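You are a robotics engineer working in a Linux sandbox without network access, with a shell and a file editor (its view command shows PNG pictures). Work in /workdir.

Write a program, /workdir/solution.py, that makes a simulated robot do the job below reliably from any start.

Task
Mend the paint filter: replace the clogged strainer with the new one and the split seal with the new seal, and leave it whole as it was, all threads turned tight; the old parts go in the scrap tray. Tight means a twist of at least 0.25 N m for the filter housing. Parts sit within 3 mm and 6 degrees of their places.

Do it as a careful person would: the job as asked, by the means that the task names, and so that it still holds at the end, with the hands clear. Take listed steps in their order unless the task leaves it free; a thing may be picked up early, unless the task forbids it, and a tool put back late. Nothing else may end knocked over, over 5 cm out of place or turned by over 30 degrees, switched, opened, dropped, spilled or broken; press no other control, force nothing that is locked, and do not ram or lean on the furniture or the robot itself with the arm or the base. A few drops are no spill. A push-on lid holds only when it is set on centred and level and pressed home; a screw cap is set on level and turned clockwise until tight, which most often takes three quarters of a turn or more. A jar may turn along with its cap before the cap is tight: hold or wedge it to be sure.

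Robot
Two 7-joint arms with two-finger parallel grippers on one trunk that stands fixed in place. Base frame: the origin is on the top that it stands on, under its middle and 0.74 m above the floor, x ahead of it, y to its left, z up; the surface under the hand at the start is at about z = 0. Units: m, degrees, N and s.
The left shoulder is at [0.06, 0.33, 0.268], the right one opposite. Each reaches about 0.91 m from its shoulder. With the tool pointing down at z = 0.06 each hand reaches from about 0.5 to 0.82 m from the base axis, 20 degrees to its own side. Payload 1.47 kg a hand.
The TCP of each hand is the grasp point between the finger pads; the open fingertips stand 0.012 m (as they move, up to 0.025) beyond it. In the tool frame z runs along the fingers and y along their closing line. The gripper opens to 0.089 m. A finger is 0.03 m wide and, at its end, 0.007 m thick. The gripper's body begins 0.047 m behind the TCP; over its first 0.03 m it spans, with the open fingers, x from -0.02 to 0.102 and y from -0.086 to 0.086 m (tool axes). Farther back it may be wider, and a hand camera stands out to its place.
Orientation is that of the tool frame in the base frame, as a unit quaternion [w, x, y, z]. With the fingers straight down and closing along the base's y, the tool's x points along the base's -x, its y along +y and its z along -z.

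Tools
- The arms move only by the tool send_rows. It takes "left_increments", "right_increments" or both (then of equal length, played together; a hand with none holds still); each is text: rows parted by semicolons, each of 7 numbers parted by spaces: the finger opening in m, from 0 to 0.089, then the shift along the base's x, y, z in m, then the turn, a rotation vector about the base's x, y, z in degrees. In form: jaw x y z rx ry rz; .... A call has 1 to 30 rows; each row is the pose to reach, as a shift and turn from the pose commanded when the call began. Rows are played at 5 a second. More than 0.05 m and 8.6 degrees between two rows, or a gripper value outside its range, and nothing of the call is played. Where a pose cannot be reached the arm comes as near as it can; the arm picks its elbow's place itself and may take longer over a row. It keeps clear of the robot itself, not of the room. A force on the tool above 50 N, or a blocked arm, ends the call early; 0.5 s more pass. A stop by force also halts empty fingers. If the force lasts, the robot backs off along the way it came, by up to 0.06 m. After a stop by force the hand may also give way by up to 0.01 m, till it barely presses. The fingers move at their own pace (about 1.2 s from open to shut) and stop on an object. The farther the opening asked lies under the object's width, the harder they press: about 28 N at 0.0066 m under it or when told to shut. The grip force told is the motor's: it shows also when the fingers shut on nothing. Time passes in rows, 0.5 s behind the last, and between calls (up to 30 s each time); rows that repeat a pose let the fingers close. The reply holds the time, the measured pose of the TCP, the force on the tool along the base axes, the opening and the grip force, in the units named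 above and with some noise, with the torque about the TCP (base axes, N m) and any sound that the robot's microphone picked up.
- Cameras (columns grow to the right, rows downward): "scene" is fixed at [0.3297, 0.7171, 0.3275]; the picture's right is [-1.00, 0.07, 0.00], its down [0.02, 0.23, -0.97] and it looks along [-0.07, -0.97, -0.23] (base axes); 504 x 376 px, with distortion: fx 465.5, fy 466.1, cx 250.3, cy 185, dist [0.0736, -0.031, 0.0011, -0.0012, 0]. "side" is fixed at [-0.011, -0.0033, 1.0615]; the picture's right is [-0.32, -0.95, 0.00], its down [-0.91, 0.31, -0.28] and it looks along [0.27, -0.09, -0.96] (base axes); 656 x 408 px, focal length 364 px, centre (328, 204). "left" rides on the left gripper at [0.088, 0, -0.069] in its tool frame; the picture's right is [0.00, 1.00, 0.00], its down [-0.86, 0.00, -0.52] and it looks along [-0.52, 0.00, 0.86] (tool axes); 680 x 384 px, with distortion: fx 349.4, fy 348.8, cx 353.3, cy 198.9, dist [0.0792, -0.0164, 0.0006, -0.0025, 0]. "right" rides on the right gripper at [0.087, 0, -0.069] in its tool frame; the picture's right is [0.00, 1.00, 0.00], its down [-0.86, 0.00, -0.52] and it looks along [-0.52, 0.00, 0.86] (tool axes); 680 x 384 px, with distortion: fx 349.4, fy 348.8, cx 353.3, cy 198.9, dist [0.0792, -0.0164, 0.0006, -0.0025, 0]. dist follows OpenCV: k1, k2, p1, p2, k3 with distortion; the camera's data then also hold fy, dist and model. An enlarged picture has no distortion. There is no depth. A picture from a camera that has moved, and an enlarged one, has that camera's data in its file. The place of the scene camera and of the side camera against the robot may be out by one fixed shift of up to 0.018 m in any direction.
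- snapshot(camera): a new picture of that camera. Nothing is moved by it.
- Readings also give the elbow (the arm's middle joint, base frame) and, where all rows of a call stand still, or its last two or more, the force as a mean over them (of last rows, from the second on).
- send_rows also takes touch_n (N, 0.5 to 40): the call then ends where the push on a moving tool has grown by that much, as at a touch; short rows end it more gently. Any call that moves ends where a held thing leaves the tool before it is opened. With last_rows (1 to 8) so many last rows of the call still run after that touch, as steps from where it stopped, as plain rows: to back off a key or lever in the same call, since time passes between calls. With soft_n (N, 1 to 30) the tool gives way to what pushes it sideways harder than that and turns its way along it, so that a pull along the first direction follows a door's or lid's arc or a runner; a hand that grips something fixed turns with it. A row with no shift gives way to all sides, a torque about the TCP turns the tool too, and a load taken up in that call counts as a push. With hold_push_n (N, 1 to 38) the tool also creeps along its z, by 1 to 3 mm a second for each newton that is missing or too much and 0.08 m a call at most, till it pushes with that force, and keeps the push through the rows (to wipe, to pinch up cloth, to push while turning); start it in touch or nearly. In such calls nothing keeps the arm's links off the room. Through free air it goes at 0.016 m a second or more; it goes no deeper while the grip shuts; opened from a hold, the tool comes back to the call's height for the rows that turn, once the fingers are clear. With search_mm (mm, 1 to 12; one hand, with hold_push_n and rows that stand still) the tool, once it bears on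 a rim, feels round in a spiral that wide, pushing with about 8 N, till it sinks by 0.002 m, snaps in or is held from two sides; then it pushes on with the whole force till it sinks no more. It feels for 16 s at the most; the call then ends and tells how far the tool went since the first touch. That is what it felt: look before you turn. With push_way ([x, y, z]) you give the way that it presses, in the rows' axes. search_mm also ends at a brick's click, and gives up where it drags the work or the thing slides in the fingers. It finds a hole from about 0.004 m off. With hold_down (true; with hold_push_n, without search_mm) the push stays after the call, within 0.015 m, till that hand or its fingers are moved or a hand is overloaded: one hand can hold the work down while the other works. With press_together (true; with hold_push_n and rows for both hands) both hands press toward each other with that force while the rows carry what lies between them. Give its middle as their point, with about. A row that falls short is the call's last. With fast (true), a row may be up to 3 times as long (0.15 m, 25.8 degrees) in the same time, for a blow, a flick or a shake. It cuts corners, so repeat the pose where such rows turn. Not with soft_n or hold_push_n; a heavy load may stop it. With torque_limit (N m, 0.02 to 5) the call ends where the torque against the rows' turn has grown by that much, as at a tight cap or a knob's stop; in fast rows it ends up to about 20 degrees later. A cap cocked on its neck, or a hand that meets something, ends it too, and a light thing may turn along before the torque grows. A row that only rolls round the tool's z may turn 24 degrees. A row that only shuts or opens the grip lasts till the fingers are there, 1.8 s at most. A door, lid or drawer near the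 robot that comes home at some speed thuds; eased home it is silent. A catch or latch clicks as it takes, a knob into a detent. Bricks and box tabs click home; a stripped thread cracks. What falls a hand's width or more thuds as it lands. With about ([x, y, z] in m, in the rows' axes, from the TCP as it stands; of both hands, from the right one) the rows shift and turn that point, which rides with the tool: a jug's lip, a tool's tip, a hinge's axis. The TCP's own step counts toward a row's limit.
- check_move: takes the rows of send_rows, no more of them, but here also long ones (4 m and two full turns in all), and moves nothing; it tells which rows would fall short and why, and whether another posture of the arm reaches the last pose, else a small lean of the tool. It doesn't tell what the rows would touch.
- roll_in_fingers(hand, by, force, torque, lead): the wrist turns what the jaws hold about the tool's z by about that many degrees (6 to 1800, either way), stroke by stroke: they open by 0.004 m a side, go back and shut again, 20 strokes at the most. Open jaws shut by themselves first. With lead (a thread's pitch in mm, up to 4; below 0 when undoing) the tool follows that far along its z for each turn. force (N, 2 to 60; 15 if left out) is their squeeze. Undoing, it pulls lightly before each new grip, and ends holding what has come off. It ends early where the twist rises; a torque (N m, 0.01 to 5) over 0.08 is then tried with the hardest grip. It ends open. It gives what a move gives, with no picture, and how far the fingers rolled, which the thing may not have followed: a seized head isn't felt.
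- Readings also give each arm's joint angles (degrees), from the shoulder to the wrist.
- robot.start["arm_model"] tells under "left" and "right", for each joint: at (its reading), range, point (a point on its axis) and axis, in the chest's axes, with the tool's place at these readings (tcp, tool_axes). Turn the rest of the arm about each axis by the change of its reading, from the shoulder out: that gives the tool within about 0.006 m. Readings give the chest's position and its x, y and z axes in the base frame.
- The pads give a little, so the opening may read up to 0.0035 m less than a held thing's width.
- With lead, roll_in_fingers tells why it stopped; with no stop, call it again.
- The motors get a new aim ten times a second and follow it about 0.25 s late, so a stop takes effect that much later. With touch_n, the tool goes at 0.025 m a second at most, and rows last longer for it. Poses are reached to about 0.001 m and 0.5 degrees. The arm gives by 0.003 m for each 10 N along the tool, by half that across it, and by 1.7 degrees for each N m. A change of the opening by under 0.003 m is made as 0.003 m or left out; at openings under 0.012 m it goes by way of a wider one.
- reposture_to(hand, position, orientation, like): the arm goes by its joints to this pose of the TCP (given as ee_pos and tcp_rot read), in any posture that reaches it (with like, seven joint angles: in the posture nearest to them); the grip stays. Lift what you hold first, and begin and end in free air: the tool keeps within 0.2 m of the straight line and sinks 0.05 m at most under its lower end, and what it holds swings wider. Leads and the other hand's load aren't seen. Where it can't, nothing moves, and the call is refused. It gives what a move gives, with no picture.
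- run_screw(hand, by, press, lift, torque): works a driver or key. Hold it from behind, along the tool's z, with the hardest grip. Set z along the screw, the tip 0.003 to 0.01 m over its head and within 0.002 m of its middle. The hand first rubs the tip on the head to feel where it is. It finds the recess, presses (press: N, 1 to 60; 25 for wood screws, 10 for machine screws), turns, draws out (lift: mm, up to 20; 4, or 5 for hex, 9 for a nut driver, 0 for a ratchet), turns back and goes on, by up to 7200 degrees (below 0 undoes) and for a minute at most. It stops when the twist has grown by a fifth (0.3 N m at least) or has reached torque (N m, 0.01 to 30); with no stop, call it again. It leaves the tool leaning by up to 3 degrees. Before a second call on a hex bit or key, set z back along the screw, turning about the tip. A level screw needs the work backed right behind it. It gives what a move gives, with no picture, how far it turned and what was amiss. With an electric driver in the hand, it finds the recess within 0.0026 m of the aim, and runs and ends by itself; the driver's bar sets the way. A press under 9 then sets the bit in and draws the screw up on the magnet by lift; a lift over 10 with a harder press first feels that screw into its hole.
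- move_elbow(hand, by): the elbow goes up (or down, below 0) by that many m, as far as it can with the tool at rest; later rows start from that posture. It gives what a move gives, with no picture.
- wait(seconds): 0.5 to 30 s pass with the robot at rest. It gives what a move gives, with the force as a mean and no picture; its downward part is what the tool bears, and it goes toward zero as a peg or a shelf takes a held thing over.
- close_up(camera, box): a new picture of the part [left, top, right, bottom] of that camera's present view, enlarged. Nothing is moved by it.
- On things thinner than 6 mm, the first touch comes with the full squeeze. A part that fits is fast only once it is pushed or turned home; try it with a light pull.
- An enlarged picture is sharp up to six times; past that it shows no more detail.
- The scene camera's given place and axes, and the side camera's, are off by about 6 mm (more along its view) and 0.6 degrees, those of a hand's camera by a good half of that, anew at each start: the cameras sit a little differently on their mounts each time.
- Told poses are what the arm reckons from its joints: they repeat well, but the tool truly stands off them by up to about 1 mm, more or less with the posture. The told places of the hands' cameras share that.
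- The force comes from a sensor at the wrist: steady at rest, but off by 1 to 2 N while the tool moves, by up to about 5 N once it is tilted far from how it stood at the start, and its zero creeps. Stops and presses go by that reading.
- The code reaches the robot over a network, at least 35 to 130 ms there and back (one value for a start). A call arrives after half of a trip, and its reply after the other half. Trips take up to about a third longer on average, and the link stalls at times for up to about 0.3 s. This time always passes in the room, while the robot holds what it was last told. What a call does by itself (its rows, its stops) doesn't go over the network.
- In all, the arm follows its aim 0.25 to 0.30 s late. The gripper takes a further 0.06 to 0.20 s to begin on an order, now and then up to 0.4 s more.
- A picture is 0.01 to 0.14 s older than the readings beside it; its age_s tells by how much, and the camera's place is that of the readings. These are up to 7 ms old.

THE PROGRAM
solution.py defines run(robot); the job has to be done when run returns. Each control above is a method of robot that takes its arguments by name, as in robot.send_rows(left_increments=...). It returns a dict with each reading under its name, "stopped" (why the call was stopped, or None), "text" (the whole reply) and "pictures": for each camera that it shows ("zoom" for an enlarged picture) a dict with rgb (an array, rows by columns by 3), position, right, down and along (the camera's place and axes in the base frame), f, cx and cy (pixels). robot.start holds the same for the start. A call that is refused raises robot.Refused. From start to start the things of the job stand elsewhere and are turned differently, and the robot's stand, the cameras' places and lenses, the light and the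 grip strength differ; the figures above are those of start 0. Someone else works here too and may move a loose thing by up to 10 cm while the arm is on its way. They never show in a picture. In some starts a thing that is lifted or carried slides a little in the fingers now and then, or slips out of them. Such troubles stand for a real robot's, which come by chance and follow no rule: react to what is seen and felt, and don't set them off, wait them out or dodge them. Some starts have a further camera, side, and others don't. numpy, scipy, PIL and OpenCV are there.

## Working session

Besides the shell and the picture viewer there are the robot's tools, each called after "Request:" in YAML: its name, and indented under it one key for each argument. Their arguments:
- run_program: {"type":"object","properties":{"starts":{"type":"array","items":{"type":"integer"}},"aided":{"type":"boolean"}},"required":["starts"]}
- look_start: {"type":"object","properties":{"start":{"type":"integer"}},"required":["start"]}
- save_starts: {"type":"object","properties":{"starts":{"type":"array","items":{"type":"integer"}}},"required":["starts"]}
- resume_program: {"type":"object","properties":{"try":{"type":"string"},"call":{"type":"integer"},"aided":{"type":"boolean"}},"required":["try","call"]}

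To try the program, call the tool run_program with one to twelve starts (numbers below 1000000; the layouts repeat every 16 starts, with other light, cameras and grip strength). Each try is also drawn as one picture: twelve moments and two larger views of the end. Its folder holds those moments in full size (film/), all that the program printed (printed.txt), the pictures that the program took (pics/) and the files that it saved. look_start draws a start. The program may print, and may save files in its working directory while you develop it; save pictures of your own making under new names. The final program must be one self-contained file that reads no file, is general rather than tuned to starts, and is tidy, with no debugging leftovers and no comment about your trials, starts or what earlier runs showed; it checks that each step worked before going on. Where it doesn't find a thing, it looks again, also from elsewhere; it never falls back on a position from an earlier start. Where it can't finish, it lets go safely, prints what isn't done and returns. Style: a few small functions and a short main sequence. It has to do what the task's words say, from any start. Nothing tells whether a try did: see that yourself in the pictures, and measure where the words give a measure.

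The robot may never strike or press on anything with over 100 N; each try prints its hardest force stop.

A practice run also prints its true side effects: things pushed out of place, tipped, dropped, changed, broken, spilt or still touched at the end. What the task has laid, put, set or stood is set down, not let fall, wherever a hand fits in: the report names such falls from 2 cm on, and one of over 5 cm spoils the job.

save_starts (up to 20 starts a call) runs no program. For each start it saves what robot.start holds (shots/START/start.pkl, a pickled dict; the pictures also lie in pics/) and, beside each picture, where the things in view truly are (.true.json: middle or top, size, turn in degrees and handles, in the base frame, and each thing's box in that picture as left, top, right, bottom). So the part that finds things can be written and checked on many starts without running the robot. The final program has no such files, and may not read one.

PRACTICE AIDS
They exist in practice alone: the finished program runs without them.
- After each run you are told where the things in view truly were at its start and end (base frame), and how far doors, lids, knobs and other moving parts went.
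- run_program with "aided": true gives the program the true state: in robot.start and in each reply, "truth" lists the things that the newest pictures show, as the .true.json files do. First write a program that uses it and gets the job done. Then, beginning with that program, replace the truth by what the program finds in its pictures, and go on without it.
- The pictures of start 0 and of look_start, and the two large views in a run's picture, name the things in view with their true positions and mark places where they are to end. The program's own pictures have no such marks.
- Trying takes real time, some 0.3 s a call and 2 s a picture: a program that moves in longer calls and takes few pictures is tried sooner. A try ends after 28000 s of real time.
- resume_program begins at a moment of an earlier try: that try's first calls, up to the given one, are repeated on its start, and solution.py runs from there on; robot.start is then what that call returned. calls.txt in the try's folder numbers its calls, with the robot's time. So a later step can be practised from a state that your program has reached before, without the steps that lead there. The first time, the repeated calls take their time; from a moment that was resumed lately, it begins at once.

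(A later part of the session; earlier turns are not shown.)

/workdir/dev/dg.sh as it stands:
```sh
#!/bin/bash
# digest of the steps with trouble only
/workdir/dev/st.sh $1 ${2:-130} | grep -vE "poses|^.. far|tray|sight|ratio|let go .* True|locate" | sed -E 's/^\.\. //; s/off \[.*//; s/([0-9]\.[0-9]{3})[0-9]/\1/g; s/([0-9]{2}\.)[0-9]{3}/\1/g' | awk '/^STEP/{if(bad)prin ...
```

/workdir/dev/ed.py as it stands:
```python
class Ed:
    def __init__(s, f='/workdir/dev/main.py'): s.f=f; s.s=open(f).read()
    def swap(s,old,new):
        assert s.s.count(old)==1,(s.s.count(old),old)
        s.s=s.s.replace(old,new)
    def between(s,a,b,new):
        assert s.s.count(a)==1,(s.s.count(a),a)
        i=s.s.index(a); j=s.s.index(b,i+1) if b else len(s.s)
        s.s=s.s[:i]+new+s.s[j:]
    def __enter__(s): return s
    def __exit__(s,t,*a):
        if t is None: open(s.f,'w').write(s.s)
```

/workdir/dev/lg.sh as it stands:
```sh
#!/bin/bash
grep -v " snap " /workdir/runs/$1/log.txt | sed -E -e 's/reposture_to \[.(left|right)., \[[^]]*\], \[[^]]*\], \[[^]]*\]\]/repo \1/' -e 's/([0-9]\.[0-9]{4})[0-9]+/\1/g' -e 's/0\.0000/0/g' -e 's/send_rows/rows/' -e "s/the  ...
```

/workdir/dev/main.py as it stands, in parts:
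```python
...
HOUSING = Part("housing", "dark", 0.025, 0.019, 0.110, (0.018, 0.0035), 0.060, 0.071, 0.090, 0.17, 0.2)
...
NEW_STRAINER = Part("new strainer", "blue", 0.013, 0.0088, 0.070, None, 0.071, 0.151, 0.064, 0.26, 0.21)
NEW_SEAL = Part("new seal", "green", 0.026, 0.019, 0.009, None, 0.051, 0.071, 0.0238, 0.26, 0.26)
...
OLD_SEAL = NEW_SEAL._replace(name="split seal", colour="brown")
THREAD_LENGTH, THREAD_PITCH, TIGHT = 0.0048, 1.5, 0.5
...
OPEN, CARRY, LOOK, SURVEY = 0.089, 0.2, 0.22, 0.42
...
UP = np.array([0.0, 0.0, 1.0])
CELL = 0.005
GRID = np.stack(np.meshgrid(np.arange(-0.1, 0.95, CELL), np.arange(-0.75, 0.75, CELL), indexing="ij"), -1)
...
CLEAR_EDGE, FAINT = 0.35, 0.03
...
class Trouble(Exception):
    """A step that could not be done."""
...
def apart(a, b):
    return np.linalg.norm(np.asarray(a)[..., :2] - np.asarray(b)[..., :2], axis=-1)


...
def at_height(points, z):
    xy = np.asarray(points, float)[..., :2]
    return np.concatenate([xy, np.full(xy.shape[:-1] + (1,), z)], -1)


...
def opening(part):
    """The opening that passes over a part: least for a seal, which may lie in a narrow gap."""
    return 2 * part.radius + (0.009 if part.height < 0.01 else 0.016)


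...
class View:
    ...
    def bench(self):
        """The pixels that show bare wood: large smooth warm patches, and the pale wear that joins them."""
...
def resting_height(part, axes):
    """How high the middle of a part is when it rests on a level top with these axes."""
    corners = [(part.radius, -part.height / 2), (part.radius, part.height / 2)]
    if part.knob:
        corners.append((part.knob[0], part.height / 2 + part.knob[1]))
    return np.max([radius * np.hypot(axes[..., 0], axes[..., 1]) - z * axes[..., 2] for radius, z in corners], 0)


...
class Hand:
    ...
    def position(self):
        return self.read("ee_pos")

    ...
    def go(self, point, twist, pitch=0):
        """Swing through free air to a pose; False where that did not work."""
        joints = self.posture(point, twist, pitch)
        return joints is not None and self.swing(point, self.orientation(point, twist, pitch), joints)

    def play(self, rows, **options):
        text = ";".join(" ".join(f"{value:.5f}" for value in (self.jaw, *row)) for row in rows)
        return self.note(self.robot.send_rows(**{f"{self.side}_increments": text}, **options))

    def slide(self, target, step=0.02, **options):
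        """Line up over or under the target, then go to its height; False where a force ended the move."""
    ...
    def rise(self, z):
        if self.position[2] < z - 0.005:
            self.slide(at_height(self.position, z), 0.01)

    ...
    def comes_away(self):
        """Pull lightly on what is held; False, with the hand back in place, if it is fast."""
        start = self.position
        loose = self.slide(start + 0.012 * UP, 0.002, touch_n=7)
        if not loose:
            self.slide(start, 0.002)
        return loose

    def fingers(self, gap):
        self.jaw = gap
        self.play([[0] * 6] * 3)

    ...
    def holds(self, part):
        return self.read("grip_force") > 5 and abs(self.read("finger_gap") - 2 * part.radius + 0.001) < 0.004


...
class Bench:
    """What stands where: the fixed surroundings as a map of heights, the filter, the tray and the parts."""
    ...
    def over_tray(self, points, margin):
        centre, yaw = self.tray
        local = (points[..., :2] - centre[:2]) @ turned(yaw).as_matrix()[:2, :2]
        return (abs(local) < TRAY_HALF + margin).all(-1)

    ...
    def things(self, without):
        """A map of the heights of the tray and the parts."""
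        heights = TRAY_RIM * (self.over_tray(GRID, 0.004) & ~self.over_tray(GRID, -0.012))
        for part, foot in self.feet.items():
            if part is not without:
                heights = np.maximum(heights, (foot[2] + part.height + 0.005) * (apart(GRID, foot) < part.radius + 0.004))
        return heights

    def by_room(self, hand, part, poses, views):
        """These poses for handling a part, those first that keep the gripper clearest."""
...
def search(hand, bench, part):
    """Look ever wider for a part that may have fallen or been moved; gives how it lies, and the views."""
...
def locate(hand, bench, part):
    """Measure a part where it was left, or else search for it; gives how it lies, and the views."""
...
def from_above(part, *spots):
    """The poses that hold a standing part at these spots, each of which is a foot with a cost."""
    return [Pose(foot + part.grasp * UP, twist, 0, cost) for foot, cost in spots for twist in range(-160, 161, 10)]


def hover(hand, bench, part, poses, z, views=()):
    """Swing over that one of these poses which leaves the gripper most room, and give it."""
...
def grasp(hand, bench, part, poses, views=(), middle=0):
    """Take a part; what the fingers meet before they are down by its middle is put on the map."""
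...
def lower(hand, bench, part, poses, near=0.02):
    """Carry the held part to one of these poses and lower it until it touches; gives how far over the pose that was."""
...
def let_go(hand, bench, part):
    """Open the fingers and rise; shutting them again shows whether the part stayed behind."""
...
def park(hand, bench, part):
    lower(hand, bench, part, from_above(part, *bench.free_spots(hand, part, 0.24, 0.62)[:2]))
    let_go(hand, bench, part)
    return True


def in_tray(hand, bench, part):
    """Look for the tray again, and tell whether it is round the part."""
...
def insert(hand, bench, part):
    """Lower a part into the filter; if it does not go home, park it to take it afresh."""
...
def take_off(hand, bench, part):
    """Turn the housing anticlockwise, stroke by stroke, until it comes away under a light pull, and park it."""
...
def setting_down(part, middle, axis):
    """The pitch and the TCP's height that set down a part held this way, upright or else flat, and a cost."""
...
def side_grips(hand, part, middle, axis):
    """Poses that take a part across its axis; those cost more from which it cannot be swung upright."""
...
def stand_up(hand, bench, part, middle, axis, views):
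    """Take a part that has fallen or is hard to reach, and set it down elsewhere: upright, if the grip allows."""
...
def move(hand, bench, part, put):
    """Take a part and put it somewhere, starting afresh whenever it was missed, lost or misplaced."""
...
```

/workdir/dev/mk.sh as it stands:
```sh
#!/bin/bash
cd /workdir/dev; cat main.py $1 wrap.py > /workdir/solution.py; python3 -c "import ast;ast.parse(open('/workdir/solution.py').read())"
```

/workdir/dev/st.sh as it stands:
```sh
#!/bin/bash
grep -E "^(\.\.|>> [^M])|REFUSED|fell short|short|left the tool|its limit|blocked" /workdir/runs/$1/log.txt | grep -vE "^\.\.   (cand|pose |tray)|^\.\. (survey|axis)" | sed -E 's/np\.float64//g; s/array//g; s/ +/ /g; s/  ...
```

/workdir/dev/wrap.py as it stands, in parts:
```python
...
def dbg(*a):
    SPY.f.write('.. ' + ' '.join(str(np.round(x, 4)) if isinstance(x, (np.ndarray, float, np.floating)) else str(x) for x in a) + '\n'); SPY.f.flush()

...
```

View /workdir/tmp/v.png

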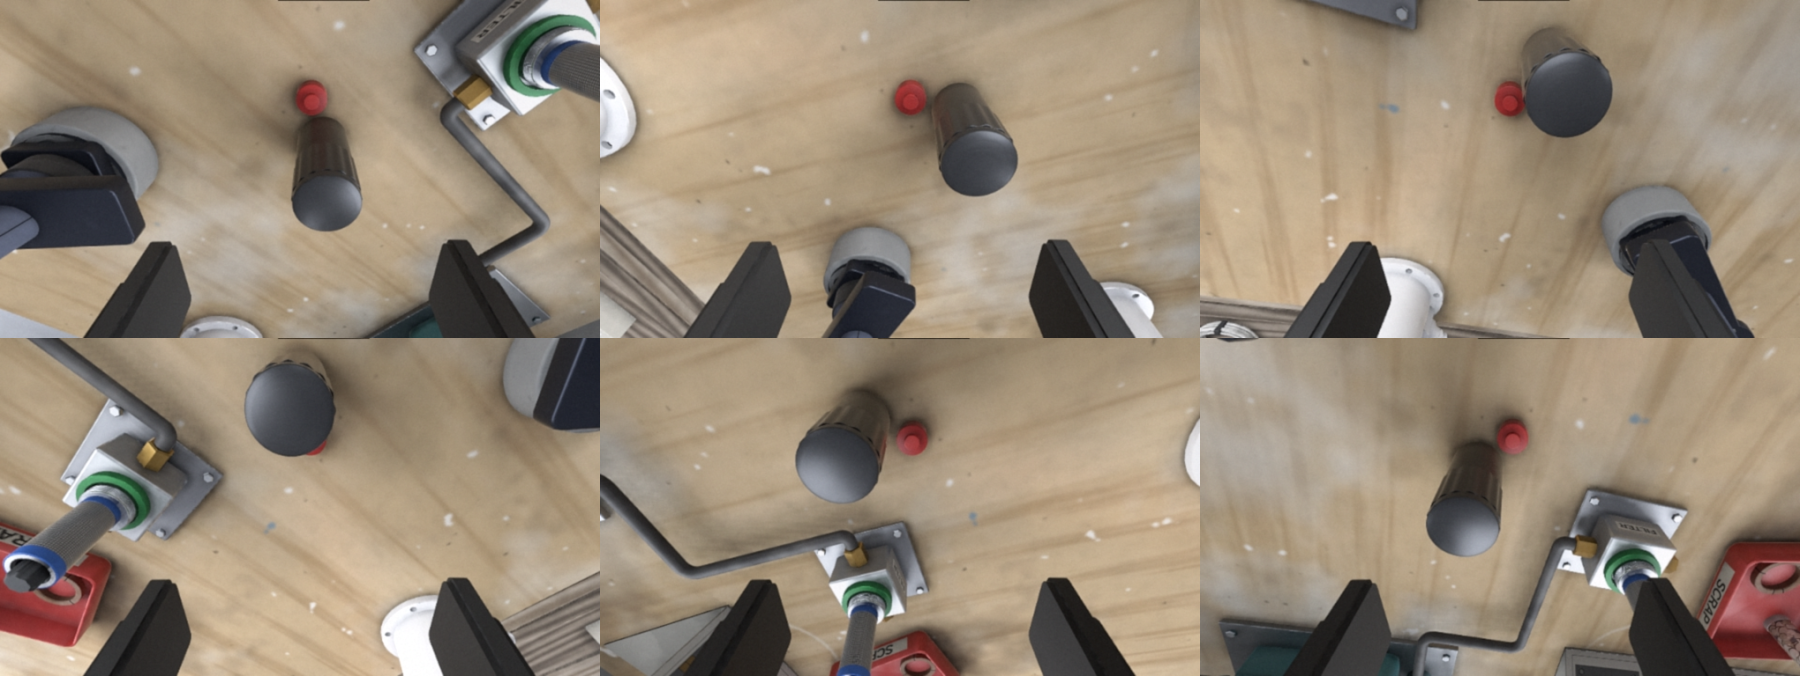

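```bash
cd /workdir/dev && cp main.py main_v6.py && python3 - <<'E'
from ed import Ed
with Ed() as e:
    e.swap('"""The held part left the fingers."""','"""The held part left the fingers, or is caught and has to be let go."""')
    e.swap("self.axis, self.guesses = self.feet[HOUSING], []","self.axis, self.blocked = self.feet[HOUSING], []")
    e.swap("""            return pose.cost + clash + 2 * awkward + 1e-5 * abs(pose.twist - hand.twist)
""","""            failed = sum(apart(pose.point, other.point) < 0.012 and abs(pose.twist - other.twist) < 15 and pose.pitch == other.pitch
                         for other in self.blocked)
            return pose.cost + clash + 2 * awkward + 0.5 * failed + 1e-5 * abs(pose.twist - hand.twist)
""")
    e.swap("def search(hand, bench, part):","def search(hand, bench, part, misses=()):")
    e.between("    find = max(finds, key=","    dbg('weak'","""    find = max(finds, key=lambda find: find.score / (0.04 + apart(find.middle, last) ** 2) / 2 ** count_near(misses, find.middle))
    if find.score < FAINT or len(misses) > 5:
        raise Trouble(f"the {part.name} was not found")
""")
    e.swap("def azimuth(vector):",'''def count_near(places, point):
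    return sum(apart(place, point) < 0.02 for place in places)


def azimuth(vector):''')
    e.swap("""    hand.rise(z)
    for pose in bench.by_room(""","""    hand.rise(z)
    if hand.position[2] < z - 0.04:
        raise Slipped
    for pose in bench.by_room(""")
    e.swap("""    target = hover(hand, bench, part, poses, LOOK, views).point
    hand.jaw = opening(part)
""","""    pose = hover(hand, bench, part, poses, LOOK, views)
    target, hand.jaw = pose.point, opening(part)
""")
    e.swap("""tips[:, 2].min() + 0.02)
""","""tips[:, 2].min() + 0.02)
        bench.blocked.append(pose)
""")
    e.between("def insert(","def take_off(",'''def insert(hand, bench, part):
    """Lower a part into the filter, feeling for the way in; False if it has to be taken afresh."""
    rest = at_height(bench.axis, part.seat + THREAD_LENGTH * (part is HOUSING))
    home = rest[2] + part.grasp
    if lower(hand, bench, part, from_above(part, (rest, 0)), part.entry - rest[2] + 0.015) > 0.003 and hand.holds(part):
        hand.play([[0] * 6] * 5, hold_push_n=6, search_mm=3)
        dbg('searched', part.name, (hand.position - at_height(rest, home)) * 1000)
        hand.slide(at_height(hand.position, home - 0.006), 0.0015, touch_n=3)
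        dbg('touch', part.name, (hand.position - at_height(rest, home)) * 1000)
    high = hand.position[2] - home
    if high > 0.008 and hand.holds(part):
        return not park(hand, bench, part)
    let_go(hand, bench, part)
    return abs(high) < 0.003


''')
    e.between("def stand_up(","    pitch, height, _ = setting_down(part, *hand",'''def stand_up(hand, bench, part, middle, axis):
    """Set a part that is held from the side down elsewhere: upright, if the grip allows."""
''')
    e.swap("[middle + 0.012 * UP - hand.position, axis]","[middle + 0.012 * UP - hand.position, axis]")
    e.between("def move(","        except Slipped:\n            bench.feet",'''def move(hand, bench, part, put):
    """Take a part and put it somewhere, starting afresh whenever it was missed, lost or misplaced."""
    misses = []
    for attempt in range(14):
        try:
            (score, middle, axis, _), views = search(hand, bench, part, misses) if attempt else locate(hand, bench, part)
            rests = score > part.sure and middle[2] < resting_height(part, axis) + 0.012
            if put is scrap and rests and (part is OLD_SEAL or attempt > 4) and in_tray(hand, bench, part):
                return
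            if axis is UP and 0.215 < apart(middle, hand.base) < 0.69 and count_near(misses, middle) % 3 == 0:
                if not grasp(hand, bench, part, from_above(part, (middle - part.height / 2 * UP, 0)), views):
                    misses.append(middle)
                elif put(hand, bench, part):
                    return
            elif grasp(hand, bench, part, side_grips(hand, part, middle, axis), views, middle[2]) and hand.comes_away():
                stand_up(hand, bench, part, middle, axis)
            else:
                misses.append(middle)
''')
E
./mk.sh slipper.py; sed -n '/^def side_grips/,/^def move/p' main.py
```

```text
def side_grips(hand, part, middle, axis):
    """Poses that take a part across its axis; those cost more from which it cannot be swung upright."""
    levels = np.linspace(-1, 1, 5) * (part.height / 2 - 0.01) if part.height > 0.05 else [0.016 - part.height / 2]
    headings = range(0, 360, 20) if abs(axis[2]) > 0.96 else (azimuth(axis), azimuth(-axis))
    for level, heading, pitch in product(levels, headings, (-30, -15, 0, 15, 30, 45)):
        tool = pointing_down(heading, pitch)
        tip = middle + level * axis + tool.apply(0.012 * UP)
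        tip[2] = max(tip[2], 0.002 + 0.015 * np.sin(np.radians(abs(pitch))))
        point = tip - tool.apply(fingertip(2 * part.radius) * UP)
        held = tool.inv().apply([middle - point, axis])
        if held[0, 2] - resting_height(part, held[1]) > -0.042:
            _, height, cost = setting_down(part, *held)
            cost = 0.4 * cost + 0.003 * abs(pitch + 15) + 3 * abs(height - 0.7 * part.height)
            yield Pose(point, wrap(heading - azimuth(point[:2] - hand.base)), pitch, cost)


def stand_up(hand, bench, part, middle, axis):
    """Set a part that is held from the side down elsewhere: upright, if the grip allows."""
    pitch, height, _ = setting_down(part, *hand.tool.inv().apply([middle + 0.012 * UP - hand.position, axis]))
    dbg('tip', part.name, pitch, height, _)
    spots = [(spot, cost + 0.5 * (apart(spot, middle) < 0.08)) for spot, cost in bench.free_spots(hand, part, 0.38, 0.58)[::3]]
    lower(hand, bench, part, [Pose(at_height(spot, height), twist, pitch, cost) for spot, cost in spots for twist in (-90, -65, 65, 90)])
    let_go(hand, bench, part)
    hand.rise(CARRY + 0.07)
    hand.go(hand.position, np.sign(hand.twist) * 90)


def move(hand, bench, part, put):
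```

```bash
cd /workdir/dev && cat > crowd.py <<'E'

# ---- practice: park the housing close beside a part that is needed later ----
_free, _move = Bench.free_spots, move
def _crowd(self, hand, part, near, far):
    if part is not HOUSING or near > 0.3: return _free(self, hand, part, near, far)
    other = NEW_SEAL if int(hand.robot.start['pictures']['left']['position'][0] * 1e6) % 2 else NEW_STRAINER
    taken = (self.ground + self.things(without=part) > 0) | self.over_tray(GRID, 0)
    room = ndimage.distance_transform_edt(~taken) * CELL; d = apart(GRID, self.feet[other]) - other.radius - part.radius; reach = apart(GRID, hand.base)
    ok = (d > 0.008) & (d < 0.014) & (reach > 0.24) & (reach < 0.68)
    rest = ndimage.distance_transform_edt(~((self.ground + self.things(without=other) * (apart(GRID, self.axis) > 0.04) > 0) | self.over_tray(GRID, 0))) * CELL
    spots = sorted(zip(at_height(GRID[ok], 0), -rest[ok]), key=lambda s: s[1])
    dbg('CROWD', other.name, spots[0][0], self.feet[other], spots[0][1])
    return spots
Bench.free_spots = _crowd
def move(hand, bench, part, put):
    dbg('STEP', part.name, put.__name__)
    _move(hand, bench, part, put)
E
./mk.sh crowd.py
```

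```text
(no output)
```

Request:
run_program:
  starts: [92]
  aided: true

```text
start 92: the program ran to its end; ended at 792 s after 321 calls; force stops 0; side effects: none; picture: runs/028_start92/film.png
truly, at the start (base frame, m): new seal middle [0.33, -0.036, 0.005], turned -1.0 degrees; new strainer middle [0.37, -0.148, 0.035], turned -133.0 degrees; filter housing middle [0.3, -0.17, 0.117], turned -90.0 degrees; split seal middle [0.3, -0.17, 0.056], turned -90.0 degrees; scrap tray top [0.154, 0.035, 0.004], turned -7.0 degrees; leaflet middle [0.517, 0.075, 0.133], turned -86.0 degrees
truly, at the end (base frame, m): new seal middle [0.301, -0.17, 0.056], turned 38.0 degrees; new strainer middle [0.3, -0.17, 0.106], turned -131.0 degrees; filter retainer middle [0.3, -0.171, 0.152], turned -31.0 degrees; filter housing middle [0.3, -0.17, 0.117], turned -144.0 degrees; clogged strainer middle [0.112, 0.069, 0.039], turned 96.0 degrees; split seal middle [0.188, 0.029, 0.009], turned 68.0 degrees; scrap tray top [0.154, 0.035, 0.004], turned -7.0 degrees
```

```bash
cd /workdir; r=$(ls runs | tail -1); grep CROWD runs/$r/log.txt; dev/dg.sh $r; grep -A25 "STEP new s" runs/$r/log.txt | grep -E "STEP|poses|grasp" | sed -E 's/ +/ /g' | cut -c1-130
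```

```text
.. CROWD new strainer [ 0.405 -0.18   0.   ] [ 0.3705 -0.147   0.    ] -0.043
.. STEP new seal insert
.. poses new seal 33 [(-160, 0, 0.041), (-150, 0, 0.067), (-80, 0, 0.068)]
.. grasp new seal True off [-0.7 0.3 0.1] F [ 3.600e-01 1.000e-04 -4.005e-01]
.. poses new seal 33 [(-110, 0, 0.032), (-120, 0, 0.037), (-130, 0, 0.037)]
.. STEP new strainer insert
.. poses new strainer 33 [(-160, 0, 0.831), (160, 0, 1.142), (20, 0, 1.204)]
.. grasp new strainer True off [0.5 0.7 0.4] F [ 0.4803 0.1391 -0.3 ]
.. poses new strainer 33 [(-150, 0, 0.228), (-80, 0, 0.229), (30, 0, 0.23)]
```

```bash
cd /workdir/dev; sed -i 's/other = NEW_SEAL if .*/other = NEW_SEAL/; s/(d > 0.008) & (d < 0.014)/(d > 0.004) \& (d < 0.009)/' crowd.py; ./mk.sh crowd.py
```

```text
(no output)
```

Request:
run_program:
  starts: [93,94,95]
  aided: true

```text
start 93: the program ran to its end; ended at 878 s after 383 calls; force stops 0; side effects: none; picture: runs/029_start93/film.png
truly, at the start (base frame, m): new seal middle [0.374, 0.039, 0.005], turned -134.0 degrees; new strainer middle [0.607, -0.044, 0.035], turned -73.0 degrees; filter housing middle [0.57, 0.05, 0.117], turned 0.0 degrees; split seal middle [0.57, 0.05, 0.056], turned 0.0 degrees; scrap tray top [0.385, -0.113, 0.004], turned -24.0 degrees; leaflet middle [0.488, 0.335, 0.133], turned -3.0 degrees; scrap tray middle [0.385, -0.113, 0.018], turned -24.0 degrees
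truly, at the end (base frame, m): new seal middle [0.57, 0.049, 0.056], turned -163.0 degrees; new strainer middle [0.57, 0.049, 0.106], turned -177.0 degrees; filter housing middle [0.57, 0.05, 0.117], turned -139.0 degrees; clogged strainer middle [0.413, -0.161, 0.039], turned -35.0 degrees; split seal middle [0.359, -0.101, 0.009], turned -157.0 degrees; scrap tray top [0.385, -0.113, 0.004], turned -24.0 degrees; leaflet middle [0.488, 0.335, 0.133], turned -3.0 degrees

start 94: the program ran to its end; ended at 911 s after 387 calls; force stops 0; side effects: none; picture: runs/029_start94/film.png
truly, at the start (base frame, m): new seal middle [0.556, 0.144, 0.005], turned -56.0 degrees; new strainer middle [0.335, -0.177, 0.035], turned -99.0 degrees; filter housing middle [0.52, 0.05, 0.117], turned 0.0 degrees; split seal middle [0.52, 0.05, 0.056], turned 0.0 degrees; scrap tray top [0.18, -0.04, 0.004], turned 0.0 degrees; leaflet middle [0.421, 0.341, 0.133], turned -1.0 degrees
truly, at the end (base frame, m): new seal middle [0.52, 0.049, 0.056], turned 4.0 degrees; new strainer middle [0.52, 0.049, 0.106], turned -28.0 degrees; filter retainer middle [0.519, 0.051, 0.152], turned 41.0 degrees; filter housing middle [0.52, 0.05, 0.117], turned -89.0 degrees; clogged strainer middle [0.133, -0.01, 0.039], turned 113.0 degrees; split seal middle [0.216, -0.039, 0.009], turned 174.0 degrees; scrap tray top [0.18, -0.04, 0.004], turned 0.0 degrees; leaflet middle [0.421, 0.33, 0.133], turned -1.0 degrees

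start 95: the program ran to its end; ended at 2202 s after 1125 calls; force stops 0; side effects: none; picture: runs/029_start95/film.png
truly, at the start (base frame, m): new seal middle [0.339, 0.068, 0.005], turned 24.0 degrees; new strainer middle [0.434, 0.14, 0.035], turned -127.0 degrees; filter housing middle [0.47, 0.05, 0.117], turned 0.0 degrees; split seal middle [0.47, 0.05, 0.056], turned 0.0 degrees; scrap tray top [0.176, -0.072, 0.004], turned -18.0 degrees; leaflet middle [0.358, 0.327, 0.133], turned 5.0 degrees
truly, at the end (base frame, m): new seal middle [0.471, 0.051, 0.056], turned -55.0 degrees; new strainer middle [0.471, 0.051, 0.106], turned -39.0 degrees; filter housing middle [0.47, 0.05, 0.117], turned 27.0 degrees; clogged strainer middle [0.142, -0.028, 0.039], turned -28.0 degrees; split seal middle [0.211, -0.084, 0.009], turned 74.0 degrees; scrap tray top [0.176, -0.072, 0.004], turned -18.0 degrees; leaflet middle [0.358, 0.327, 0.133], turned 5.0 degrees
```

```bash
cd /workdir; for r in $(ls runs | tail -3); do grep CROWD runs/$r/log.txt; dev/dg.sh $r;  sed -n '/STEP new seal/,/STEP core insert/p' runs/$r/log.txt | grep -E "STEP|poses|grasp" | sed -E 's/ +/ /g' | cut -c1-130; done
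```

```text
.. CROWD new seal [0.34  0.085 0.   ] [0.3735 0.0384 0.    ] -0.0934
STEP new seal insert
grasp new seal False 
near new seal 1.272 [0.374 0.039 0.004] 0.0 0.0 T[0.374, 0.039, 0.005]t0 G
tip new seal -15 0.027 0.002
near new seal 1.295 [ 0.203 -0.150 0.004] 0.0 0.0 T[0.203, -0.15, 0.005]t0 G
STEP core insert G
searched core [1.594 0.511 0.2 ]
.. STEP new seal insert
.. poses new seal 33 [(-10, 0, 0.438), (-20, 0, 0.45), (-30, 0, 0.521)]
.. grasp new seal False off [1.2 0.2 8.6] F [-0.0405 0.7192 0.4014]
.. poses new seal 108 [(-37, -15, 0.518), (3, -15, 0.547), (-17, -15, 0.618)]
.. grasp new seal True off [0.4435 0.1655 0.771 ] F [ 0.3496 0.6767 -0.1996]
.. poses new seal 92 [(-90, -15, -0.049), (90, -15, -0.048), (65, -15, -0.048)]
.. poses new seal 33 [(150, 0, 0.001), (120, 0, 0.001), (160, 0, 0.001)]
.. grasp new seal True off [-0.3394 0.092 0.6 ] F [-0.5063 -0.392 -0.1 ]
.. poses new seal 33 [(160, 0, 0.033), (-20, 0, 0.035), (10, 0, 0.038)]
.. STEP core insert
.. CROWD new seal [0.51 0.18 0.  ] [0.5523 0.1418 0.    ] -0.0403
STEP new seal insert
grasp new seal False 
near new seal 1.235 [0.555 0.141 0.004] 0.0 0.0 T[0.556, 0.144, 0.005]t0 G
tip new seal -30 0.028 0.002
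near new seal 1.295 [0.314 0.045 0.004] 0.0 0.0 T[0.315, 0.047, 0.005]t0 G
.. STEP new seal insert
.. poses new seal 33 [(20, 0, 1.422), (10, 0, 1.512), (0, 0, 1.705)]
.. grasp new seal False off [ 0.2 -0.7 7.9] F [-0.3 0.0042 -1.4 ]
.. poses new seal 108 [(21, -30, 1.273), (-159, 45, 1.421), (21, -15, 1.434)]
.. grasp new seal True off [ 0.1353 -0.4469 0.4818] F [-2.003 -0.3123 -2.0762]
.. poses new seal 88 [(90, -30, -0.039), (-65, -30, -0.038), (-90, -30, -0.024)]
.. poses new seal 33 [(-140, 0, 0.0), (-130, 0, 0.0), (-120, 0, 0.0)]
.. grasp new seal True off [ 0.2407 -0.2137 0.6 ] F [-0.3377 -0.2553 -0.3013]
.. poses new seal 33 [(-140, 0, 0.032), (-80, 0, 0.034), (40, 0, 0.034)]
.. STEP core insert
.. CROWD new seal [0.285 0.095 0.   ] [0.338  0.0676 0.    ] -0.0806
STEP clogged strainer scrap G
#141 t=254.4 repo left p=[0.282, -0.155, 0.276] F=[2.4, 1.5, -4.0] Tz=0.0 gap=0.0 g=23.0 heard: thud | stopped (left hand): the 
near clogged strainer 0.396 [ 0.421 -0.039 0.015] 89. -133. T[0.421, -0.039, 0.013]t90 G
tip clogged strainer 74 0.051 0.007
#192 t=348.0 send_rows ['0.0000 0.0000 0.0000 -0.1386 -0.0569 -0.1338 -0.1296 /28', 4] p=[0.340, -0.17, 0.125] F=[-0.2, -
near clogged strainer 0.340 [ 0.169 -0.325 0.016 ] 86. -54. T[0.169, -0.327, 0.013]t90
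#234 reposture_to {'hand': 'left', 'position': [0.1652467463634208, -0.320348609322082, 0.22], 'like': [83.4396211781, 20.69
#236 reposture_to {'hand': 'left', 'position': [0.1586069958875285, -0.310185844731231, 0.22], 'like': [84.5096142912, 18.71
#238 reposture_to {'hand': 'left', 'position': [0.1649618859064256, -0.318551442381956, 0.22], 'like': [82.279126331, 17.
#240 reposture_to {'hand': 'left', 'position': [0.172886496839313, -0.3305113739129335, 0.22], 'like': [83.4626888004, 22.71
#242 reposture_to {'hand': 'left', 'position': [0.1716016363823178, -0.328714206972807, 0.22], 'like': [81.389929805, 19.
#244 reposture_to {'hand': 'left', 'position': [0.1670463433605484, -0.3237319478422446, 0.22], 'like': [82.0451492111, 28.3
#246 reposture_to {'hand': 'left', 'position': [0.1746860938364406, -0.333894712433096, 0.22], 'like': [82.9026635459, 30.76
#248 reposture_to {'hand': 'left', 'position': [0.1782413868582104, -0.338876971563658, 0.22], 'like': [81.2542901185, 21.52
#250 reposture_to {'hand': 'left', 'position': [0.165246746363421, -0.320348609322082, 0.22], 'like': [83.1533880532, 20.
#252 reposture_to {'hand': 'left', 'position': [0.160406592884656, -0.3125691832513933, 0.22], 'like': [83.2575021887, 25.98
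#254 reposture_to {'hand': 'left', 'position': [0.1573221354305333, -0.3083886777911047, 0.22], 'like': [83.2359688469, 15.9
#256 reposture_to {'hand': 'left', 'position': [0.174686093836441, -0.333894712433096, 0.22], 'like': [82.8999719327, 30.
#258 reposture_to {'hand': 'left', 'position': [0.1728864968393133, -0.3305113739129335, 0.22], 'like': [83.3802937833, 22.7
#260 reposture_to {'hand': 'left', 'position': [0.1805262473152056, -0.341674138503784, 0.22], 'like': [82.8139333988, 24.78
#262 reposture_to {'hand': 'left', 'position': [0.1586069958875288, -0.310185844731231, 0.22], 'like': [84.0427194991, 18.71
#264 reposture_to {'hand': 'left', 'position': [0.151967245411636, -0.30002308014038, 0.22], 'like': [84.9003311321, 16.
#266 reposture_to {'hand': 'left', 'position': [0.180526247315206, -0.341674138503784, 0.22], 'like': [82.9598267232, 24.
#268 reposture_to {'hand': 'left', 'position': [0.162507913301787, -0.315808860779394, 0.22], 'like': [80.3330179853, 39.
#270 reposture_to {'hand': 'left', 'position': [0.1691476637776792, -0.3259716253702455, 0.22], 'like': [80.5149546529, 43.1
#272 reposture_to {'hand': 'left', 'position': [0.1813258443123332, -0.3430574770239466, 0.22], 'like': [81.2581126381, 33.3
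#274 reposture_to {'hand': 'left', 'position': [0.1813258443123335, -0.3430574770239466, 0.22], 'like': [81.6207569317, 33.3
#276 reposture_to {'hand': 'left', 'position': [0.1670463433605486, -0.3237319478422446, 0.22], 'like': [82.6939002658, 28.3
#278 reposture_to {'hand': 'left', 'position': [0.1691476637776792, -0.3259716253702455, 0.22], 'like': [80.0073214028, 43.1
#280 reposture_to {'hand': 'left', 'position': [0.1767874142535715, -0.336134389961097, 0.22], 'like': [80.604924125, 47.
#282 reposture_to {'hand': 'left', 'position': [0.162507913301787, -0.315808860779394, 0.22], 'like': [81.4620667982, 39.
#284 reposture_to {'hand': 'left', 'position': [0.1558681628258944, -0.3056460961885435, 0.22], 'like': [81.763322318, 36.25
#286 reposture_to {'hand': 'left', 'position': [0.1604065928846564, -0.3125691832513933, 0.22], 'like': [83.5732419053, 25.9
#288 reposture_to {'hand': 'left', 'position': [0.1767874142535715, -0.336134389961097, 0.22], 'like': [80.736956373, 47.
#290 reposture_to {'hand': 'left', 'position': [0.1537668424087635, -0.3024064186605426, 0.22], 'like': [83.3117434589, 23.7
#292 reposture_to {'hand': 'left', 'position': [0.1519672454116362, -0.30002308014038, 0.22], 'like': [84.2743687746, 16.
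#297 t=505.3 send_rows ['0.0420 -0.0006 -0.0003 -0.0430 0.2079 0.1503 0.0657 /10', 6] p=[0.183, -0.346, 0.045] F=[0.0, -
#298 t=506.3 send_rows ['0.0420 -0.0006 0.0007 -0.0140 0.2520 -0.2609 -0.0360 /9', 6] p=[0.183, -0.346, 0.045] F=[0.0, -
grasp clogged strainer False 
near clogged strainer 0.357 [ 0.169 -0.325 0.016] 87. -54. T[0.169, -0.327, 0.013]t90
#321 reposture_to {'hand': 'left', 'position': [0.165088484479977, -0.320856996726701, 0.22], 'like': [83.4368796087, 20.
#323 reposture_to {'hand': 'left', 'position': [0.1582532143360356, -0.3104692340430804, 0.22], 'like': [84.1513259718, 18.7
#325 reposture_to {'hand': 'left', 'position': [0.1645560169793206, -0.3182355744990444, 0.22], 'like': [82.5725515818, 17.8
#327 reposture_to {'hand': 'left', 'position': [0.1739237546239183, -0.330244759410322, 0.22], 'like': [83.1640273925, 22.75
#329 reposture_to {'hand': 'left', 'position': [0.171391287123262, -0.328623337182665, 0.22], 'like': [82.4415945086, 19.
#331 reposture_to {'hand': 'left', 'position': [0.1782265572672034, -0.3380110998662863, 0.22], 'like': [81.1338274927, 21.5
#333 reposture_to {'hand': 'left', 'position': [0.1671764259865765, -0.322035676194521, 0.22], 'like': [82.8034743563, 28.33
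#335 reposture_to {'hand': 'left', 'position': [0.175011696130518, -0.333423438878142, 0.22], 'like': [82.774665474, 30.
#337 reposture_to {'hand': 'left', 'position': [0.1577207468353793, -0.3088478118154237, 0.22], 'like': [83.7609895429, 15.9
#339 reposture_to {'hand': 'left', 'position': [0.165088484479977, -0.320856996726701, 0.22], 'like': [83.0614805984, 20.
#341 reposture_to {'hand': 'left', 'position': [0.1603411558426351, -0.3126479135109003, 0.22], 'like': [83.5446990219, 26.0
#343 reposture_to {'hand': 'left', 'position': [0.1582532143360356, -0.3104692340430804, 0.22], 'like': [84.5786856645, 18.7
#345 reposture_to {'hand': 'left', 'position': [0.1514179441920942, -0.300081471359459, 0.22], 'like': [84.5844095057, 16.84
#347 reposture_to {'hand': 'left', 'position': [0.175011696130518, -0.333423438878141, 0.22], 'like': [82.6461535384, 30.
#349 reposture_to {'hand': 'left', 'position': [0.1627519080332397, -0.315667964822885, 0.22], 'like': [80.3672747044, 39.41
#351 reposture_to {'hand': 'left', 'position': [0.1739237546239183, -0.330244759410322, 0.22], 'like': [83.006808063, 22.
#353 reposture_to {'hand': 'left', 'position': [0.169587178177181, -0.3250557275065055, 0.22], 'like': [80.8885291028, 43.02
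#355 reposture_to {'hand': 'left', 'position': [0.1807590247678597, -0.340632522093943, 0.22], 'like': [82.472868067, 24.
#357 reposture_to {'hand': 'left', 'position': [0.1807590247678597, -0.340632522093943, 0.22], 'like': [82.5563088595, 24.81
#359 reposture_to {'hand': 'left', 'position': [0.1828469662744592, -0.343811201561763, 0.22], 'like': [81.8164787102, 33.31
#361 reposture_to {'hand': 'left', 'position': [0.1828469662744592, -0.3438112015617624, 0.22], 'like': [81.0661753791, 33.3
#363 reposture_to {'hand': 'left', 'position': [0.169587178177181, -0.3250557275065055, 0.22], 'like': [80.2716634522, 43.03
#365 reposture_to {'hand': 'left', 'position': [0.1535058856986938, -0.302260150827279, 0.22], 'like': [83.8357279957, 23.77
#367 reposture_to {'hand': 'left', 'position': [0.1671764259865765, -0.3220356761945205, 0.22], 'like': [82.3125267822, 28.3
#369 reposture_to {'hand': 'left', 'position': [0.1627519080332397, -0.315667964822885, 0.22], 'like': [80.3755301267, 39.41
#371 reposture_to {'hand': 'left', 'position': [0.1559166378892983, -0.3052802021392635, 0.22], 'like': [81.539219793, 36.21
#373 reposture_to {'hand': 'left', 'position': [0.1764224483211224, -0.335443490190126, 0.22], 'like': [80.2295571252, 47.36
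#375 reposture_to {'hand': 'left', 'position': [0.1603411558426351, -0.3126479135109, 0.22], 'like': [83.7057100078, 26.
#378 reposture_to {'hand': 'left', 'position': [0.149885476691438, -0.2974600491318024, 0.22], 'like': [84.0531291313, 14.17
#380 reposture_to {'hand': 'left', 'position': [0.1764224483211224, -0.335443490190126, 0.22], 'like': [80.460152124, 47.
#382 reposture_to {'hand': 'left', 'position': [0.1514179441920942, -0.300081471359459, 0.22], 'like': [84.8335940434, 16.84
#388 t=662.8 send_rows ['0.0420 -0.0007 0.0002 -0.0083 0.1512 -0.2065 -0.0493 /6', 6] p=[0.183, -0.346, 0.036] F=[0.0, - G
tip clogged strainer 87 0.060 0.008
#391 t=671.1 send_rows ['0.0000 0.0000 0.0000 0.2150 0.1512 -0.2064 0.4627 /23'] p=[0.183, -0.345, 0.235] F=[0.0, -0.2, 
near clogged strainer 0.364 [ 0.366 -0.166 0.017] 86. 27. T[0.366, -0.167, 0.013]t90 G
tip clogged strainer 79 0.049 0.007
near clogged strainer 0.668 [ 0.417 -0.076 0.035 ] 0.0 0.0 T[0.418, -0.076, 0.035]t180 G
#478 t=858.0 repo left p=[0.281, -0.078, 0.276] F=[-5.0, -2.6, 0.9] Tz=-0.01 gap=0.0 g=22.6 heard: thud | hardest press of base
near clogged strainer 0.373 [ 0.378 -0.085 0.016] 85. 178. T[0.38, -0.085, 0.013]t90 G
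tip clogged strainer 70 0.052 0.008
near clogged strainer 0.705 [ 0.330 -0.175 0.035 ] 0.0 0.0 T[0.33, -0.176, 0.035]t0 G
STEP core park
grasp core False 
near core 0.608 [0.302 0.138 0.011] 85. -62. T[0.301, 0.14, 0.008]t90 G
tip core 90 0.083 0.085
near core 1.041 [ 0.321 -0.181 0.047 ] 0.0 0.0 T[0.321, -0.181, 0.048]t180 G
STEP new seal insert
grasp new seal False 
near new seal 1.280 [0.339 0.067 0.004] 0.0 0.0 T[0.339, 0.068, 0.005]t0 G
tip new seal -30 0.028 0.001
near new seal 1.295 [ 0.355 -0.111 0.004] 0.0 0.0 T[0.356, -0.111, 0.005]t0 G
STEP core insert G
searched core [-3.857 -0.415 0.5 ]
STEP new strainer insert
near new strainer 0.534 [0.427 0.194 0.015] 85. 106.56 T[0.427, 0.194, 0.013]t90 G
tip new strainer 90 0.060 0.074
near new strainer 0.389 [ 0.411 -0.080 0.035 ] 0.0 0.0 T[0.411, -0.081, 0.035]t180 G
#931 t=1747.9 repo left p=[0.446, -0.016, 0.264] F=[0.6, 1.4, 0.7] Tz=-0.02 gap=0.0 g=22.5 heard: thud, thud | hardest press of
near new strainer 0.382 [ 0.393 -0.052 0.035 ] 0.0 0.0 T[0.393, -0.053, 0.035]t180 G
#978 t=1816.4 repo left p=[0.408, -0.037, 0.265] F=[1.2, 2.1, 0.6] Tz=-0.02 gap=0.0 g=22.0 heard: thud | hardest press of base, 
near new strainer 0.563 [0.365 0.000 0.015] 86. 132. T[0.366, 0.001, 0.013]t90 G
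tip new strainer 79 0.037 0.007
near new strainer 0.384 [ 0.416 -0.077 0.035 ] 0.0 0.0 T[0.417, -0.077, 0.035]t0 G
.. STEP new seal insert
.. poses new seal 33 [(20, 0, 0.36), (30, 0, 0.386), (0, 0, 0.407)]
.. grasp new seal False off [ 1. -0.7 8.4] F [ 0.2338 -0.972 -0.3009]
.. poses new seal 108 [(-17, -30, 0.447), (-17, -15, 0.472), (3, -15, 0.527)]
.. grasp new seal True off [ 0.3681 -0.1571 0.5818] F [-0.8702 -1.555 -0.5336]
.. poses new seal 52 [(65, -30, -0.022), (-90, -30, -0.021), (-65, -30, -0.02)]
.. poses new seal 33 [(110, 0, 0.009), (120, 0, 0.01), (130, 0, 0.011)]
.. grasp new seal True off [-0.0986 0.336 -0.1 ] F [ 1.2204 -0.0236 -0.7 ]
.. poses new seal 33 [(-60, 0, 0.032), (-40, 0, 0.033), (30, 0, 0.033)]
.. STEP core insert
```

```bash
cd /workdir/runs; grep -l "hardest press" */log.txt; f() { sed -E 's/ q=\[[^]]*\]//; s/0\.00000/0/g; s/reposture_to \[.(left|right)., \[[^]]*\], \[[^]]*\], \[[^]]*\]\]/repo/; s/the force on the tool changed by as much as was asked.*/TOUCH/; s/stopped in //; s/\(left hand\)//' | grep -v -E "snap|cand|  pose |ratio" | cut -c1-300; }; grep -B7 -A2 -m1 "hardest press" 029_start95/log.txt | f; grep -oh "hardest press[^|]*" 029_start95/log.txt | uniq -c; grep -E "^#(234|297|391) " 029_start95/log.txt | sed -E 's/.*(REFUSED|p=)/\1/' | cut -c1-400
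```

```text
029_start94/log.txt
029_start95/log.txt
#390 t=666.5 send_rows ['0 0 0 0.01200 0.00263 0.25622 -0.04963 /7', 7] p=[0.1831, -0.3463, 0.0485] F=[0.1, 0.0, -0.5] Tz=-0.02 gap=0.0255 g=28.3 
.. tip clogged strainer 87 0.0608 0.008
#391 t=671.1 send_rows ['0 0 0 0.21550 0.15162 -0.20654 0.46277 /23'] p=[0.1839, -0.3459, 0.2354] F=[0.0, -0.2, -0.5] Tz=-0.02 gap=0.0255 g=27.5 left hand out of reach, approached as far as the arm can: row 20 (row 20: the arm is stretched; short by 0.009 m and 0.0 degrees)
..   poses clogged strainer 64 [(-90, 87, -0.043), (-90, 87, -0.028), (90, 87, -0.024)]
#392 t=675.2 repo p=[0.34, -0.1695, 0.2641] F=[0.1, -0.1, -0.6] Tz=-0.01 gap=0.0255 g=28.2 
#393 t=677.5 repo p=[0.34, -0.1699, 0.2639] F=[0.2, -0.6, -0.4] Tz=-0.12 gap=0.0255 g=28.3 
#394 t=683.6 send_rows ['0 0 -0.00010 -0.13857 0.06318 0.19873 -0.07757 /28', 4] p=[0.3403, -0.1698, 0.1251] F=[0.1, -0.8, -0.4] Tz=-0.14 gap=0.0255 g=27.8 
#395 t=686.2 send_rows ['0 -0.00030 -0.00020 -0.04431 0.18587 -0.27142 -0.08079 /10', 4] p=[0.3448, -0.1743, 0.0929] F=[-0.1, -1.0, -0.3] Tz=-0.15 gap=0.0255 g=27.5 the left forearm leant on something, up to 36 N | hardest press of base, trunk or arm so far: 36 N
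#396 t=690.9 send_rows ['0 -0.00480 0.00430 -0.04011 0.53581 1.58068 0.08731 /28', 3] p=[0.3433, -0.1737, 0.0753] F=[0.0, -0.9, -0.5] Tz=-0.14 gap=0.0255 g=27.8 the left forearm leant on something, up to 58 N | hardest press of base, trunk or arm so far: 58 N | row 20 : TOUCH
.. touch clogged strainer 14.5125
      1 hardest press of base, trunk or arm so far: 36 N
      1 hardest press of base, trunk or arm so far: 58 N 
     26 hardest press of base, trunk or arm so far: 58 N
      1 hardest press of base, trunk or arm so far: 58 N 
     24 hardest press of base, trunk or arm so far: 58 N
      1 hardest press of base, trunk or arm so far: 58 N 
     32 hardest press of base, trunk or arm so far: 58 N
      1 hardest press of base, trunk or arm so far: 58 N 
     27 hardest press of base, trunk or arm so far: 58 N
      1 hardest press of base, trunk or arm so far: 58 N 
     34 hardest press of base, trunk or arm so far: 58 N
      1 hardest press of base, trunk or arm so far: 58 N 
      7 hardest press of base, trunk or arm so far: 58 N
      1 hardest press of base, trunk or arm so far: 58 N 
     22 hardest press of base, trunk or arm so far: 58 N
      1 hardest press of base, trunk or arm so far: 58 N 
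     13 hardest press of base, trunk or arm so far: 58 N
      1 hardest press of base, trunk or arm so far: 58 N 
     16 hardest press of base, trunk or arm so far: 58 N
      1 hardest press of base, trunk or arm so far: 58 N 
     22 hardest press of base, trunk or arm so far: 58 N
      1 hardest press of base, trunk or arm so far: 58 N 
     22 hardest press of base, trunk or arm so far: 58 N
      1 hardest press of base, trunk or arm so far: 58 N 
     16 hardest press of base, trunk or arm so far: 58 N
      3 hardest press of base, trunk or arm so far: 58 N 
     34 hardest press of base, trunk or arm so far: 58 N
      1 hardest press of base, trunk or arm so far: 58 N 
     20 hardest press of base, trunk or arm so far: 58 N
      1 hardest press of base, trunk or arm so far: 58 N 
     22 hardest press of base, trunk or arm so far: 58 N
      1 hardest press of base, trunk or arm so far: 58 N 
     28 hardest press of base, trunk or arm so far: 58 N
      1 hardest press of base, trunk or arm so far: 58 N 
     24 hardest press of base, trunk or arm so far: 58 N
      1 hardest press of base, trunk or arm so far: 58 N 
     17 hardest press of base, trunk or arm so far: 58 N
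      1 hardest press of base, trunk or arm so far: 58 N 
     15 hardest press of base, trunk or arm so far: 58 N
      1 hardest press of base, trunk or arm so far: 58 N 
      8 hardest press of base, trunk or arm so far: 58 N
      2 hardest press of base, trunk or arm so far: 58 N 
      1 hardest press of base, trunk or arm so far: 58 N
REFUSED it found no way there; nothing moved
p=0.0416 g=0.1 q=[63, 60, 30, 61, -29, 65, -143] left hand out of reach, approached as far as the arm can: row 9 (row 9: the arm would meet the robot's body; short by 0.007 m and 0.0 degrees)
p=0.0255 g=27.5 q=[75, 60, 20, 24, -18, 97, 29] left hand out of reach, approached as far as the arm can: row 20 (row 20: the arm is stretched; short by 0.009 m and 0.0 degrees)
```

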